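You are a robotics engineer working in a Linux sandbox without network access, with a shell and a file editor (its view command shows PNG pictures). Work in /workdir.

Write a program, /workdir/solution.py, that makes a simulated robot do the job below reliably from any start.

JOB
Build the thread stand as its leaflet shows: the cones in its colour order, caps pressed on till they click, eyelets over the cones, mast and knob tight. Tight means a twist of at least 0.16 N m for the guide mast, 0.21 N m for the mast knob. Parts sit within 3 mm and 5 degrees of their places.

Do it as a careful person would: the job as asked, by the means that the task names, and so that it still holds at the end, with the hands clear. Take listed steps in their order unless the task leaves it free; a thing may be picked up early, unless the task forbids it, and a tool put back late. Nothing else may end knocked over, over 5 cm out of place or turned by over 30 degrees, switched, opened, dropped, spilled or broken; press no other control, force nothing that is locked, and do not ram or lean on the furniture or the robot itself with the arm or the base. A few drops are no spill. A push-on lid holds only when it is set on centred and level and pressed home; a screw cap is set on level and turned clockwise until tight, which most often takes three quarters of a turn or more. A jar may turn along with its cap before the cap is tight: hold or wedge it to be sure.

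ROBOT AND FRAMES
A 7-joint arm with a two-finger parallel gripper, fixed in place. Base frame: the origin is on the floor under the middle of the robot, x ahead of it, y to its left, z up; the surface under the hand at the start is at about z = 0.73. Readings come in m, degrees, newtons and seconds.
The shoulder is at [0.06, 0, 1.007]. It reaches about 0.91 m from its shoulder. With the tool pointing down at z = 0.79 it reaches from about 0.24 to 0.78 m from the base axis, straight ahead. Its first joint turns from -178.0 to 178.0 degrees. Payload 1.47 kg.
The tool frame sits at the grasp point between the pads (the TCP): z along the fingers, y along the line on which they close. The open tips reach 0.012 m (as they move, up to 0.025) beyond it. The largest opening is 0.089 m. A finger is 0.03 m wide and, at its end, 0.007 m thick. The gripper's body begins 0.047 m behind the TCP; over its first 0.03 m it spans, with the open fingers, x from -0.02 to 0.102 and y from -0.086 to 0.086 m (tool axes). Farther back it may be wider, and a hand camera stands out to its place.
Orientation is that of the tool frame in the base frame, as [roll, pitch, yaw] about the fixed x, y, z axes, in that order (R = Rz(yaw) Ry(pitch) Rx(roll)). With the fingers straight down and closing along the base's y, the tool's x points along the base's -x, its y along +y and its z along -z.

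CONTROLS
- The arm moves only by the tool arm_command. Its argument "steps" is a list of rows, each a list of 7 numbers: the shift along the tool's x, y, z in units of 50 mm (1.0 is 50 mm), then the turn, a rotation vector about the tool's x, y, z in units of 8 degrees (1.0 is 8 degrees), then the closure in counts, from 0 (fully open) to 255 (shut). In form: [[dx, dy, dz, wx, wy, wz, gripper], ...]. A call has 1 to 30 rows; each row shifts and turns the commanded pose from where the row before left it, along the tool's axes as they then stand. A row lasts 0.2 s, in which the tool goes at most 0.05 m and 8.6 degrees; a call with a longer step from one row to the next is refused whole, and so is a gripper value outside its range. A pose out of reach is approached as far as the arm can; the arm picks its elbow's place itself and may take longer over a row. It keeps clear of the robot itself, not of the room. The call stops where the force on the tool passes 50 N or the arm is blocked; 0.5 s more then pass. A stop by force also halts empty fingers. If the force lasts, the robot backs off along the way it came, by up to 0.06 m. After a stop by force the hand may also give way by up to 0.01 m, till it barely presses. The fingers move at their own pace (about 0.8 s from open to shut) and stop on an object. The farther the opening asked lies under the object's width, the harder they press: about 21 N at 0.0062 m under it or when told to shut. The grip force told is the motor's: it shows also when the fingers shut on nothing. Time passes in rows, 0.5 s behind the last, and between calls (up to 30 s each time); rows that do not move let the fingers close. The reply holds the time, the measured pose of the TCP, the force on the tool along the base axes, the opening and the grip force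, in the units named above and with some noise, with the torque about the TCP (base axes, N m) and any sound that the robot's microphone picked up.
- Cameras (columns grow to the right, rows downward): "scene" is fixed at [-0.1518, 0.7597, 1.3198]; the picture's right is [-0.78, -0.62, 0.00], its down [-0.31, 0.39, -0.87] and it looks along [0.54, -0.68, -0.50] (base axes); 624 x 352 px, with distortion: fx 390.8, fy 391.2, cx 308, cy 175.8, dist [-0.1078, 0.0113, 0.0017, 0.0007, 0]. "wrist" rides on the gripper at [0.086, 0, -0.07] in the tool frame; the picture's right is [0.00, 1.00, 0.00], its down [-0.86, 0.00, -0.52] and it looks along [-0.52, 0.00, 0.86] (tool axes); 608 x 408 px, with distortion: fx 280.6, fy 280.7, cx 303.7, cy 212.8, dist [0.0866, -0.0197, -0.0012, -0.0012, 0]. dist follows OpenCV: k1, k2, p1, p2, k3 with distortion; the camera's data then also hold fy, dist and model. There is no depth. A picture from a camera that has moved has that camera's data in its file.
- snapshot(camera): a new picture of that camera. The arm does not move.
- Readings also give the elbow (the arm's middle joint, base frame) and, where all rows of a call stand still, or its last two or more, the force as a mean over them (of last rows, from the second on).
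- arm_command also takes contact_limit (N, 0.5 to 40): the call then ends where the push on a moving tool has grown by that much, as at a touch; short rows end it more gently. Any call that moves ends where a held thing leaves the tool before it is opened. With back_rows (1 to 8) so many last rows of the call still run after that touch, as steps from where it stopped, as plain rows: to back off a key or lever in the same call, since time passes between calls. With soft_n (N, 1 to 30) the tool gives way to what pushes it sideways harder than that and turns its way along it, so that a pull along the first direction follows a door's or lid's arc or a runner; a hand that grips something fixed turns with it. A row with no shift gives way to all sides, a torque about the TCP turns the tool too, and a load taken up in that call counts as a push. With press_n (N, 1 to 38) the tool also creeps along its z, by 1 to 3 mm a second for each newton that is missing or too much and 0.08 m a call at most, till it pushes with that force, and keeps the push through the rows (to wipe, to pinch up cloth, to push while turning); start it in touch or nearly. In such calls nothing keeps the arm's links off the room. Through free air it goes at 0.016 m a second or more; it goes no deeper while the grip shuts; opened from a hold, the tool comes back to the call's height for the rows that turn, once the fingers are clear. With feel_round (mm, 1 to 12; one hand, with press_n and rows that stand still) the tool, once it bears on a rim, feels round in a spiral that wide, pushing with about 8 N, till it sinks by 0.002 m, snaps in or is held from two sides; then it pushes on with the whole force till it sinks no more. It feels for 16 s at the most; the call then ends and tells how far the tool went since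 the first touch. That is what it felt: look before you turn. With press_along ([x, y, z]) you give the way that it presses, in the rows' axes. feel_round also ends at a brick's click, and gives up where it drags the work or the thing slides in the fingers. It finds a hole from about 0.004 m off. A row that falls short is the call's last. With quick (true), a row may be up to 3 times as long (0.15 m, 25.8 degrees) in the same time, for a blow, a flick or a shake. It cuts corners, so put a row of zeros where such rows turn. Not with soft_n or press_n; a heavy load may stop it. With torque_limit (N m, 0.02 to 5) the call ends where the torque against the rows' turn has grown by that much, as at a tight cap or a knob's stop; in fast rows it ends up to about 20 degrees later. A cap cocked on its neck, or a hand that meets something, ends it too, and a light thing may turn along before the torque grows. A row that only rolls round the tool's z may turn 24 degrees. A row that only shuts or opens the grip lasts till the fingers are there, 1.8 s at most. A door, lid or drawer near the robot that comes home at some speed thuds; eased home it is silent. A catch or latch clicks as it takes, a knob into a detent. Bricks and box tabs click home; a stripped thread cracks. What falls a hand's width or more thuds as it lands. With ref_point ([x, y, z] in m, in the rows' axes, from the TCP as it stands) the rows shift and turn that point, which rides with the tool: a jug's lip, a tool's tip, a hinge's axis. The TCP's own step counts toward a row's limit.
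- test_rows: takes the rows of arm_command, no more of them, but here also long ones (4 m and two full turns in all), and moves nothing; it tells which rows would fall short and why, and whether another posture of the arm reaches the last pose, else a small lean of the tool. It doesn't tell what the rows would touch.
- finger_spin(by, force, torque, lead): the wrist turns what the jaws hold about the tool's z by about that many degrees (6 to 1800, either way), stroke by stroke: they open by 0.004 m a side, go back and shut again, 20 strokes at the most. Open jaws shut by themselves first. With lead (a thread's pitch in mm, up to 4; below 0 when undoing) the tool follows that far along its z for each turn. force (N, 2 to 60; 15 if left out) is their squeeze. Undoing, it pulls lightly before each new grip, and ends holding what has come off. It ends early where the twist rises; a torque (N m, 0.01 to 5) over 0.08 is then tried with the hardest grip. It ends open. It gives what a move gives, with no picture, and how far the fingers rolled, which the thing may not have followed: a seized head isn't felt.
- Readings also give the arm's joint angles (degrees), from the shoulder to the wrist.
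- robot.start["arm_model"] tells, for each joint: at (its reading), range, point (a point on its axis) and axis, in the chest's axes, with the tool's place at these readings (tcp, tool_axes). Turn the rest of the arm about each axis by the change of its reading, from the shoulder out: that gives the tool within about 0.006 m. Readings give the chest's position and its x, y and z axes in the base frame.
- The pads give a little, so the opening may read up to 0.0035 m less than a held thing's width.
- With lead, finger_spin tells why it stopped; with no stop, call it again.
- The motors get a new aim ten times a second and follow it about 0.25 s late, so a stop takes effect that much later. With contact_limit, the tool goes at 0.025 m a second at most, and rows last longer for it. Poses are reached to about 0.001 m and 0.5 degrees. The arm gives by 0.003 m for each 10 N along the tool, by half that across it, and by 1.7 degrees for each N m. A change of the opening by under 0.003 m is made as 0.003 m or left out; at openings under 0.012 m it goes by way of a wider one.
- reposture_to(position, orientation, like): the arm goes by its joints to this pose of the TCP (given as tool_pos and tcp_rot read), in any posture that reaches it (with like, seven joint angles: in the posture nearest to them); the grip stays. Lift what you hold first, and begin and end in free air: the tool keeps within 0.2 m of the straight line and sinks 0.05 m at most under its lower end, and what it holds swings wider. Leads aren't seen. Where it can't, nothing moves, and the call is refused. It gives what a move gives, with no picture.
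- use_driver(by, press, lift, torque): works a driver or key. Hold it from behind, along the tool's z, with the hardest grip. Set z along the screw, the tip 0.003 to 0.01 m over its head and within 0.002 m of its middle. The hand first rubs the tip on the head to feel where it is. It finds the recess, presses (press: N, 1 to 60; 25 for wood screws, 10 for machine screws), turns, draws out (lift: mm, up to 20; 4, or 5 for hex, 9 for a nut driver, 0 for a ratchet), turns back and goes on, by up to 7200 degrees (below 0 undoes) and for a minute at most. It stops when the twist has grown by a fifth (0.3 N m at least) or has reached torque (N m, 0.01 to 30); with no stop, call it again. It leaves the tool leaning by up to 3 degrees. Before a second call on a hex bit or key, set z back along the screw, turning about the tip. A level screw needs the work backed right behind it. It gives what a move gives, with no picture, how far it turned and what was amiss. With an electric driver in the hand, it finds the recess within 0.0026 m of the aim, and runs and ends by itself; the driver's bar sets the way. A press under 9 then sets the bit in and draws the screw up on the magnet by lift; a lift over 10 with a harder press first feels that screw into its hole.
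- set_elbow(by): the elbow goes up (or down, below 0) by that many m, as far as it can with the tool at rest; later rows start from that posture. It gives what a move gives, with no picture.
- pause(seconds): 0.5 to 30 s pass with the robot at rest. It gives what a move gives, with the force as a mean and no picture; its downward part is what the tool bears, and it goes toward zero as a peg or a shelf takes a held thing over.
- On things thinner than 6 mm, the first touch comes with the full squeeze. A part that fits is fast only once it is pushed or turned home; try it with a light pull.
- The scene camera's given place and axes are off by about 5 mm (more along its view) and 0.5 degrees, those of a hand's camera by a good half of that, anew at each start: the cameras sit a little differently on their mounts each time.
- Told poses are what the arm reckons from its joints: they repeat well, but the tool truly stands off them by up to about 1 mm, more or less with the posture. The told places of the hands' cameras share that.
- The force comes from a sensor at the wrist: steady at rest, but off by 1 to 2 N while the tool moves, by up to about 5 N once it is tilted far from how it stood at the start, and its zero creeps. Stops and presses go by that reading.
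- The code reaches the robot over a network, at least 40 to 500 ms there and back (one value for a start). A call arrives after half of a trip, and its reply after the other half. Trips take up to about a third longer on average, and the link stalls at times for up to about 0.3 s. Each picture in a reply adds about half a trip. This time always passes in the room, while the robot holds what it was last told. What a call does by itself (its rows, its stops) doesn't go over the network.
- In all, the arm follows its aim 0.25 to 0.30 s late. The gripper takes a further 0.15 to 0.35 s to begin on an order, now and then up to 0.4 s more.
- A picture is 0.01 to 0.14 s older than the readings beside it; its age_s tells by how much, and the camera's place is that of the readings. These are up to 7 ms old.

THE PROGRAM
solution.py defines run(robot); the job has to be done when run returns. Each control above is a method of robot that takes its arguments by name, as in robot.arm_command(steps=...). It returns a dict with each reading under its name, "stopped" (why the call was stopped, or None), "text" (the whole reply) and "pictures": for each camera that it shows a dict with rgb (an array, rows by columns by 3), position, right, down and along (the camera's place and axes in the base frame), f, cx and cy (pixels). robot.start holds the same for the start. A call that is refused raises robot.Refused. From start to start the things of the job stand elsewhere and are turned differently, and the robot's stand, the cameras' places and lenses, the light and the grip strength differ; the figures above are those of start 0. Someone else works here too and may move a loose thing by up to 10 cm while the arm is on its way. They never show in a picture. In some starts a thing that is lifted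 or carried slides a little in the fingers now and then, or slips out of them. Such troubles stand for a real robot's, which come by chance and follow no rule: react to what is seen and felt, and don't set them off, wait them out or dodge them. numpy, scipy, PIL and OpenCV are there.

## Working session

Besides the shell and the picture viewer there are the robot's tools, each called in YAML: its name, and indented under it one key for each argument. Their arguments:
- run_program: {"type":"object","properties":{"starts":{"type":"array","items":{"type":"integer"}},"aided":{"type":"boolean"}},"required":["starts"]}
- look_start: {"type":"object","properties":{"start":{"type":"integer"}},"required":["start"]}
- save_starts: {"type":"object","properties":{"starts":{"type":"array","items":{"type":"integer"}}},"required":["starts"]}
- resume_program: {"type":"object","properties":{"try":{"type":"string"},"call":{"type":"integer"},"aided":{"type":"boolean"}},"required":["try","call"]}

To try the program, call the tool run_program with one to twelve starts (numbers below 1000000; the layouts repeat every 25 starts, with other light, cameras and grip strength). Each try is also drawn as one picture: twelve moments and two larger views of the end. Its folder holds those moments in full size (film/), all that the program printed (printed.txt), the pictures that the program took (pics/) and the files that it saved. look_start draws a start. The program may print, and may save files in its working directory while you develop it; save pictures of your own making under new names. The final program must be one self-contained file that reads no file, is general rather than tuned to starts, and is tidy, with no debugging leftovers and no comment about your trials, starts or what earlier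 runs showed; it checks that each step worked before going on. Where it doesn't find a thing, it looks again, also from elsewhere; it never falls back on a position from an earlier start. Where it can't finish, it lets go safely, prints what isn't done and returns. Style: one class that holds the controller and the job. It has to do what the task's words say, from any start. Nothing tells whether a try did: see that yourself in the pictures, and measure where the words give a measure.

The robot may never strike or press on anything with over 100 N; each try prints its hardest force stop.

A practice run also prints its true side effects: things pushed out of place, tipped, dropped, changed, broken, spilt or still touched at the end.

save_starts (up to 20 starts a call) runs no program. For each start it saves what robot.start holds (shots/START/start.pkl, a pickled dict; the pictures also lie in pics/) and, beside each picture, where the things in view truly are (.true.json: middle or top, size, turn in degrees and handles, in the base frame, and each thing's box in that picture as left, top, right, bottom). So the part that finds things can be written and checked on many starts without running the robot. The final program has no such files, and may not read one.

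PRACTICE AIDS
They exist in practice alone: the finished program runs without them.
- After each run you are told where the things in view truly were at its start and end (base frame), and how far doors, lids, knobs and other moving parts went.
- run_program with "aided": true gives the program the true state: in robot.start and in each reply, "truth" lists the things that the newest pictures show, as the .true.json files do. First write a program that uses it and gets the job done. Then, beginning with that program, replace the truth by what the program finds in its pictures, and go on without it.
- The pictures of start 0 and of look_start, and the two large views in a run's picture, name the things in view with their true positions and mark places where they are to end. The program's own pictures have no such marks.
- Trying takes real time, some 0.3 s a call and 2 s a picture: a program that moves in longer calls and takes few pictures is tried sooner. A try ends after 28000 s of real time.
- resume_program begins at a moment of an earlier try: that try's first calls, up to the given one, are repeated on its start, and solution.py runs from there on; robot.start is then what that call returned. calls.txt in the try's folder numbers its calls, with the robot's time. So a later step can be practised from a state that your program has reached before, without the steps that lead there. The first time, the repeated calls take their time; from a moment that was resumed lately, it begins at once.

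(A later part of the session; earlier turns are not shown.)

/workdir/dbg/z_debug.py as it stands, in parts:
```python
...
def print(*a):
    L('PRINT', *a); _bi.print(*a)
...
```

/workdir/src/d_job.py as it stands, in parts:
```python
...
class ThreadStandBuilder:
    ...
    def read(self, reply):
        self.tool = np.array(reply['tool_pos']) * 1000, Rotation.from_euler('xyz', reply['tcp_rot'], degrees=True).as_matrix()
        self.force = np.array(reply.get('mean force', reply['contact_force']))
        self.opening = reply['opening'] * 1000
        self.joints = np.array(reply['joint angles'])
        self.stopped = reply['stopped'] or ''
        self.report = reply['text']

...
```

```bash
cd /workdir && cat dbg/z_debug.py; cat lg.sh
```

```text
# ================================================================ DEBUG (not part of the final program)
import pickle as _pk, time as _time, os as _os, builtins as _bi, traceback as _tb, json as _js
np.set_printoptions(precision=1, suppress=True, linewidth=200)
_log = open('log.txt', 'w')
_S = Record(t=0.0, calls=0, depth=0, truth=[], snaps=[], t0=_time.time())
def L(*a):
    _bi.print('%4.0f c%d %s' % (_S.t, _S.calls, ' ' * _S.depth), *a, file=_log, flush=True)
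def print(*a):
    L('PRINT', *a); _bi.print(*a)
_rng = np.random.default_rng(int(_time.time()))
def _drop_hook(kw):
    b = getattr(_S, 'b', None)
    kind = b and b.held and ('cone' if b.held.kind in COLOURS else b.held.kind)
    if kind and len(kw) == 1 and len(kw['steps']) > 6 and np.abs(np.array(kw['steps'])[:, :2]).sum() > 1.5 and _S.dropped.count(kind) < _S.drops.get(kind, 0) and _S.calls > getattr(_S, 'last', 0) + 20:
        rows = [list(r) for r in kw['steps']]; k = int(_rng.integers(1, len(rows) + 1, 1 if kind == 'guide' else 2).max())
        rows = rows[:k] + [[0] * 6 + [0]] * 6 + [[0] * 6 + [255]] * 7
        _S.dropped.append(kind); _S.last = _S.calls; L('DROP', b.held.kind, 'at row', k, 'of', len(kw['steps']))
        return dict(steps=rows[-30:]) if len(rows) <= 30 else kw
    return kw
class _Robot:
    def __init__(s, robot): s.r = robot; s.start = robot.start; s.Refused = robot.Refused; _S.truth = robot.start.get('truth') or []
    def __getattr__(s, name):
        def call(**kw):
            if name == 'arm_command': kw = _drop_hook(kw)
            r = getattr(s.r, name)(**kw); _S.calls += 1; _S.t = r.get('t', _S.t)
            if r.get('truth') is not None: _S.truth = r['truth']
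            if name == 'snapshot': _S.pic = r['pictures'][kw['camera']]
            else:
                extra = [l[:150] for l in r['text'].split('\n') if l.split(':')[0] not in ('t','tool_pos','tcp_rot','contact_force','torque','opening','grip_force','joint angles','elbow','chest position','chest axes',"joints allow a turn about the tool's z of",'mean force')]
                if len(kw) > 1 or extra or name != 'arm_command':
                    L('.', name if name != 'arm_command' else '%dr' % len(kw['steps']), np.array(r['tool_pos']) * 1000, 'F', np.array(r['contact_force']), 'Tz', r['torque'][2], 'o%.1f' % (r['opening'] * 1000), *[e.replace('the force on the tool changed by as much as was asked', 'TOUCH').split('; the commanded')[0] for e in extra])
            return r
        return call
B = ThreadStandBuilder
def _true(part, pose):
    mid = placed(pose, part.shape.middle if part.kind != 'guide' else [-27.5, 0, 10])
    T = [t for t in _S.truth if part.kind in t['name'].split()]
    tilt = angle_between(UP, pose[1][:, 2])
    if T:
        t = min(T, key=lambda t: np.linalg.norm(np.array(t['centre']) * 1000 - mid)); e = mid - np.array(t['centre']) * 1000
        if np.abs(e).max() < 40: return '%s err %s tilt %.1f/%s' % (mid, e, tilt, t['tilt'])
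    return '%s tilt %.1f' % (mid, tilt)
def _wrap(name, before=None, after=None):
    f = getattr(B, name)
    def g(self, *a, **k):
        if before: before(self, *a, **k)
        _S.depth += 1; c = _time.process_time()
        try: r = f(self, *a, **k)
        finally: _S.depth -= 1
        _S.cpu = _time.process_time() - c
        if after: after(self, r, *a, **k)
        return r
    setattr(B, name, g)
def _snapped(s, v):
    v.n = len(_S.snaps); cv2.imwrite('p%03d.png' % v.n, _S.pic['rgb'][..., ::-1])
    _S.snaps.append(dict(pic={k: x for k, x in _S.pic.items() if k != 'rgb'}, tool=s.tool, opening=s.opening, mount=s.mount, truth=_S.truth, base=s.base, t=_S.t, call=_S.calls,
                         parts=[(p.kind, compose(s.tool, p.grasp) if p is s.held else p.pose, p is s.held) for p in s.parts]))
    _pk.dump(_S.snaps, open('snaps.pk', 'wb')); L('snap', v.n, s.tool[0], 'wrist %.0f' % s.wrist(), 'J', s.joints.round().astype(int))
def _state(s, kind, place):
    L('=== STEP', kind, place, 'real %.0f cpu %.0f' % (_time.time() - _S.t0, _time.process_time()))
    d = {k: v for k, v in vars(s).items() if k not in ('robot', 'first_views', 'floor', 'ground', 'parts', 'steps', 'explore', 'step', 'missed', 'troubles')}
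    d['parts'] = [{k: v for k, v in vars(p).items() if k not in ('shape', 'handling')} for p in s.parts]
    if not _os.path.exists('fixed.pk'):
        for v in s.first_views: v.layers = {}
        _pk.dump(dict(floor=s.floor, ground=s.ground, first_views=s.first_views, colours=_S.colours), open('fixed.pk', 'wb'))
    _pk.dump(d, open('state%04d.pk' % _S.calls, 'wb'))
_mv = lambda m: np.r_[m[0], rotation_vector(m[1])]
_wrap('snap', after=_snapped)
_wrap('step', before=_state)
_wrap('calibrate', after=lambda s, r, v, z: L('calib mount', _mv(s.mount), 'base', s.base[0], '%.2f' % heading(s.base[1][:, 0]), 'q %.2f' % quality(BASE, s.base, v)))
_wrap('follow_board', after=lambda s, r: L('BOARD', s.base[0], '%.2f' % heading(s.base[1][:, 0])))
_wrap('feel_base', after=lambda s, r: L('base z', s.base[0][2]))
_wrap('read_leaflet', after=lambda s, r, v: (L('colours', r), setattr(_S, 'colours', r)))
def _located(s, r, views, *a):
    L('locate cpu %.1f' % _S.cpu)
    for p in s.parts:
        if not p.fitted: L('  ', p.kind, _true(p, p.pose) + ' q%.2f' % quality(p.shape, p.pose, views) if p.pose else 'MISSING')
_wrap('locate', after=_located)
_wrap('recover', before=lambda s, p, c, g: L('RECOVER', p.kind, c), after=lambda s, r, p, c, g: L('RECOVERED', p.kind, _true(p, p.pose) if p.pose else 'NOT FOUND', [(t['name'], np.array(t['centre']) * 1000, t['tilt']) for t in _S.truth if p.kind in t['name'].split()] if not p.pose else ''))
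_wrap('measure_guide', after=lambda s, r, g, v: L('guide swing %.2f' % wrapped(heading(r[1][:, 0]) - heading(s.base[1][:, 0])), [w.n for w in v], 'q%.2f' % quality(SHAPES['guide'], r, v), [(t['yaw'], t['tilt']) for t in _S.truth if 'thread guide' == t['name']]))
_wrap('examine', after=lambda s, r, p, v: L('examine', p.kind, True, [w.n for w in v], _true(p, p.pose), 'q%.2f cpu %.1f' % (quality(p.shape, p.pose, v), _S.cpu)))
_wrap('plan', after=lambda s, r, p, *a: L('plan' if a[-1] else 'plan TIDY', p.kind, 'none' if not r else 'cost %.1f pick %s place %s lift %.1f lean %.0f open %d' % (r.cost, to_polar(*r.pick), to_polar(*r.place), r.lift, np.degrees(np.arctan2(r.grasp[1][0, 2], -r.grasp[1][2, 2])), r.opening), 'cpu %.1f' % _S.cpu))
_wrap('take', after=lambda s, r, p, g: L('took', p.kind, 'o%.1f' % s.opening, 'grasp', p.grasp[0]))
def _hold0(s, v): _S.g = s.held.grasp
_wrap('check_hold', before=_hold0, after=lambda s, r, v: L('hold', s.held.kind, 'moved', s.held.grasp[0] - _S.g[0], rotation_vector(s.held.grasp[1] @ _S.g[1].T), _true(s.held, compose(s.tool, s.held.grasp)), 'q%.2f snap %d' % (quality(s.held.shape, compose(s.tool, s.held.grasp), [v]), v.n)))
_wrap('aim', after=lambda s, r, p, g, v: (setattr(_S, 'axis', r), L('aim', r, 'off(tool) %.2f %.2f' % tuple((np.r_[(r - g[0])[:2], 0] @ s.tool[1])[:2]))))
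_wrap('is_on', after=lambda s, r: L('peck', s.held.kind, 'ON' if r else 'miss', 'off(tool) %.2f %.2f' % tuple((np.r_[(s.foot() - _S.axis)[:2], 0] @ s.tool[1])[:2]), 'over rim %.1f' % (s.foot()[2] - s.held.handling.rim)))
_wrap('press', after=lambda s, r, m: L('pressed', s.clicked, s.tool[0], s.force))
_wrap('sits', after=lambda s, r, p, g, v: L('sits', p.kind, r, _true(p, g), 'q%.2f' % quality(p.shape, g, v)))
def run(robot):
    b = B(_Robot(robot))
    cfg = _js.load(open('/workdir/dbg/cfg.json'))
    number = _os.getcwd().split('start')[-1].split('_')[0]
    _S.b, _S.drops, _S.dropped = b, cfg.get('drops', {}).get(number, {}), []
    if robot.start['t'] > 0:
        src = '/workdir/runs/' + cfg['resume'][number]
        name = src.split(':'); d = _pk.load(open('%s/state%04d.pk' % (name[0], int(name[1])), 'rb')); fx = _pk.load(open(name[0] + '/fixed.pk', 'rb'))
        _S.calls = int(name[1]); _S.colours = fx.pop('colours')
        d['parts'] = [Record(shape=SHAPES[p['kind']], handling=HANDLING[p['kind']], **p) for p in d['parts']]
        vars(b).update(d); vars(b).update(fx); b.read(robot.start)
        if cfg.get('exp'):
            try: exec(open('/workdir/dbg/' + cfg['exp']).read(), dict(globals(), b=b))
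            except Exception: L(_tb.format_exc())
            return
        done = sum(p.fitted for p in b.parts); steps = b.steps(_S.colours)[done:]
        b.explore = lambda: None; b.steps = lambda c: steps
    if cfg.get('only'):
        every_step = b.steps; b.steps = lambda c: [s for s in every_step(c) if s[0] in cfg['only']]
    if cfg.get('steps'):
        full = b.steps; b.steps = lambda c: full(c)[:cfg['steps']]
    try: b.build()
    except Exception: L(_tb.format_exc()); raise
    L('END real %.0f cpu %.0f' % (_time.time() - _S.t0, _time.process_time()))
#!/bin/bash
# usage: lg.sh run pattern [from] [to]
awk -v a=${3:-0} -v b=${4:-99999} '$1+0>=a && $1+0<=b' runs/$1/log.txt | grep -E "$2" | sed -E 's/ +/ /g; s/\[ /[/g; s/ \]/]/g; s/off\(tool\)/off/; s/ cpu [0-9.]+$//' | cut -c1-${W:-170}
```

```bash
cd /workdir && cp -r src src_020 && awk 'length>120 {print FILENAME": "FNR": "length}' src/*.py | wc -l; awk 'length>120 {print FILENAME":"FNR": "$0}' src/*.py | cut -c1-220
cat > t56.py <<'E'
import ast,re,sys
src=''.join(open('/workdir/src/'+f).read() for f in ('a_head.py','b_vision.py','c_arm.py','d_job.py'))
t=ast.parse(src)
names=[]
for n in ast.walk(t):
    if isinstance(n,(ast.FunctionDef,)): names.append(n.name)
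    if isinstance(n,ast.Assign):
        for x in n.targets:
            for y in ast.walk(x):
                if isinstance(y,ast.Name): names.append(y.id)
                if isinstance(y,ast.Attribute): names.append(y.attr)
for k in sorted(set(names)):
    if len(re.findall(r'\b'+k+r'\b',src))<2: print('unused',k)
for f in ast.walk(t):
    if isinstance(f,ast.FunctionDef):
        st={y.id for y in ast.walk(f) if isinstance(y,ast.Name) and isinstance(y.ctx,ast.Store)}|{a.arg for a in f.args.args}
        ld={y.id for y in ast.walk(f) if isinstance(y,ast.Name) and isinstance(y.ctx,ast.Load)}
        if st-ld-{'_','self'}: print(f.name,st-ld-{'_','self'})
E
python3 t56.py
```

```text
49
src/a_head.py:176:                        [ring(UP * 3, 10, -1, INLAY, 1), ring(UP * 19.5, 15, 1, ANY, 0.4), ring(UP * 21, 9, 1, PLAIN, 1, 8)],
src/a_head.py:189:     'pin': make_shape('steel', SHAPES['pin'].profile, [ring(UP * 142, 4.9, 1, ANY, 3, 28), ring(UP * 0, 4.9, -1, ANY, 3, 28)]),
src/a_head.py:192:     'knob': make_shape('red', [(0, 10), (6, 10), *SHAPES['knob'].profile], [ring(UP * 0, 4, -1)], creases=(0, 6, 19.5, 22))}
src/a_head.py:217:     return Record(point=np.array(point, float) if np.ndim(point) else UP * point, width=width, bite=bite, axes=turned(turn))
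src/a_head.py:224:     return Record(holds=holds, leans=leans, rim=rim, entered=entered, home=home, hover=hover, guide_in=guide_in, push=push)
src/a_head.py:230: BAR_HOLDS = [hold((-60, y, 7), width, 6, turn) for y in (-76, 76) for width, turn in ((18, (0, 0, 90)), (12, (90, 0, 0)))]
src/a_head.py:232:     'mast': handling([hold(158, 26, 15), hold(120, 16, 10), hold(80, 16, 10)], (0,), rim=12, entered=7.5, home=0, push=6),
src/a_head.py:233:     'pin': handling([hold(119, 12, 23), hold(95, 12, 12), hold(71, 12, 12)], STEEP_LEANS, rim=0, entered=-7, home=-20, push=6),
src/b_vision.py:23:     ((74, -14, -101), (109, 14, -66), 8), ((36, -6, -125), (76, 6, -100), 10), ((-59, -20, -123), (-34, 20, -83), 10))] +
src/b_vision.py:216:     points, normals, lengths, kinds, pixels = points[0, keep], normals[0, keep], lengths[0, keep], kinds[keep], pixels[keep]
src/b_vision.py:274:     count, labels, stats, pixels = cv2.connectedComponentsWithStats(((around - logs > 0.6) * view.free).astype(np.uint8))
src/b_vision.py:279:             outline = on_level(view, np.argwhere(labels[top:top + height, left:left + width] == k)[:, ::-1] + [left, top], z)
src/b_vision.py:448:     """The middle and the direction of the straight white thing, as long as the guide, that the pictures best agree on."""
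src/b_vision.py:455:         scores = np.sum(votes(bars) * (bars[..., 2] > heights[cells(bars)] + 2), 0) * np.linalg.norm(along[:, :2], axis=1)
src/b_vision.py:467:         positions = middle + np.einsum('nij,nj->ni', rotations, random.normal(size=(4000, 3)) * [2, 10, 2] - shape.middle)
src/b_vision.py:556:     flat_score, flat = best_fit([flattened(pose), flattened(free)], [2, 2, 0, 0, 0, swing / 2], [3, 3, 0.3, 0.05, 0.05, swing])
src/c_arm.py:40:     joints = np.array([0, 10, 0, 100, 0, 70, 180.0]) + np.outer(polar[:, 1], np.eye(7)[0]) - np.outer(polar[:, 3], np.eye(7)[6])
src/c_arm.py:77:         moves = np.vstack([np.zeros(3), best, best + random.normal(size=(200 if k else 4000, 3)) * [22, 22, 2.5] * 0.5 ** k / (1 + bool(k))])
src/c_arm.py:80:         support = sum(match(shape, shifts + turns @ pose[0], turns @ pose[1], views, 4 * 0.7 ** k)[0] for shape, pose in things)
src/c_arm.py:96:     grid = np.stack(np.meshgrid(np.arange(80, 240, 8), np.arange(-160, 161, 10), np.arange(-24, 25, 3)), -1).reshape(-1, 3)
src/c_arm.py:107:     sideways = {colour: LEAFLET_CONES[free & (sample(layer(view, colour)[..., 3], pixels) > 1.5), 1] for colour in COLOURS}
src/d_job.py:27:                           points=placed(chest, np.array(model['point']) * 1000), axes=unit(np.array(model['axis']) @ chest[1].T),
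src/d_job.py:46:         self.tool = np.array(reply['tool_pos']) * 1000, Rotation.from_euler('xyz', reply['tcp_rot'], degrees=True).as_matrix()
src/d_job.py:171:         crowding = sum(np.sqrt((wide[index] + 1 > world[..., 2]).sum(1)) * weight for wide, weight in zip(maps.wide, (1.0, 0.4)))
src/d_job.py:177:         strain = (np.abs(joints[:, 6]) - 140).clip(0) / 5 + (35 - joints[:, 5]).clip(0) / 5 + (62 - joints[:, 3]).clip(0) / 3
src/d_job.py:190:         return point, rotations[np.argmin(costs + lifts + np.abs(to_polar(positions, rotations)[:, 3] - self.wrist()) / 90)]
src/d_job.py:226:         for swing, wrist in ((0, 270), (0, 180), (0, 90), (12, 60), (12, 300), (-12, 300), (-12, 60), (0, 120), (0, 240)):
src/d_job.py:239:         return [self.look_at(placed(self.base, (x, y, -BASE_THICKNESS)), 430, bearing + turn, lean) for x, y, turn, lean in places]
src/d_job.py:253:         clouds = {kind: [placed((np.r_[pose[0][:2], level], pose[1]), STANDS[kind]) for other, pose in self.stands if other == kind]
src/d_job.py:347:         if shape.paint == 'steel' or sum(quality(shape, pose, views) > (0.9 if kind == 'guide' else 0.74) for pose in poses) == wanted:
src/d_job.py:356:             tilted = [climb(shape, pose, views, spread) for pose in search(shape, views, [caught(kind, unlike, spots, heights)], wanted, taken)]
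src/d_job.py:392:             doubted = [(other, other.pose) for other in self.parts if other.pose and not other.fitted and other is not part and
src/d_job.py:393:                        np.abs(other.pose[0] - centre).max() < reach - 20 and quality(other.shape, other.pose, views) < 0.6]
src/d_job.py:409:             poses = [pose, *search(shape, views, [spun(pose, [0.0])], 1, [(other.shape, other.pose) for other in others])]
src/d_job.py:432:         views = covered(views, [other for other in self.parts if other.fitted and other.kind in COLOURS and other is not part])
src/d_job.py:466:             positions = point - rotations[:, :, 2] * (fingertip(hold.width) - hold.bite) - rotations[:, :, 0] * offsets[:, None]
src/d_job.py:473:                 costs += 12 * (np.linalg.norm(positions - position, axis=1) < 30) * (np.sum(rotations * rotation, (1, 2)) > 2.9)
src/d_job.py:478:                 yield Record(cost=costs[best], pick=tool, grasp=(placed(inverse(tool), point) - axes @ hold.point, axes),
src/d_job.py:496:         costs += np.where(lifts > most_lift, np.inf, lifts / 6) + np.abs(to_polar(positions, rotations)[:, 3] - wrist) / 60
src/d_job.py:509:                 options[id(room)] = sorted((option for hold in holds for option in self.pick_options(part, hold, leans, room, here, wrist)),
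src/d_job.py:539:         rests = [90] if part.kind == 'pin' else [0, *rests, *([angle_between(UP, resting_axes(part.kind, 360)[0]), 180] if tilt > 45 else [])]
src/d_job.py:563:             side = min((side for side in (wrist - 80, wrist + 80) if 55 < side < 305), key=lambda side: abs(side - self.wrist()))
src/d_job.py:621:             return 0.4 * match(part.shape, positions, rotations, [view], 1.0)[0].clip(0) * (part.kind in ('cap', 'knob'))
src/d_job.py:630:         others = np.random.default_rng(0).normal(size=(9000, 4)) * np.repeat([[2, 0, 2, 2], [6, 0, 18, 7], [6, 0, 18, 1]], 3000, 0)
src/d_job.py:666:         shape, foot, sway = {'seat': (SHAPES['pin'], -20, 0.3), 'cap': (PIN_END, -20, 0.3)}.get(part.kind, (SHAPES['mast'], 0, 0.05))
src/d_job.py:669:         pose = refine(shape, (np.r_[goal[0][:2], self.base[0][2] + foot], np.eye(3)), seen, [0.6, 0.6, 0.2, sway, sway, 0.01],
src/d_job.py:690:             self.shift(np.r_[(target - self.foot()[:2]) / 2, handling.rim - 3 - self.foot()[2]], 2, contact_limit=handling.push)
src/d_job.py:818:         begun = np.linalg.norm(off[:2]) < 3 and off[2] < part.handling.rim - part.handling.home and part.pose[1][2, 2] > 0.99
src/d_job.py:898:         return min((part for part in self.parts if part.kind == kind and not part.fitted), key=lambda part: not part.pose)
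unused __init__
```

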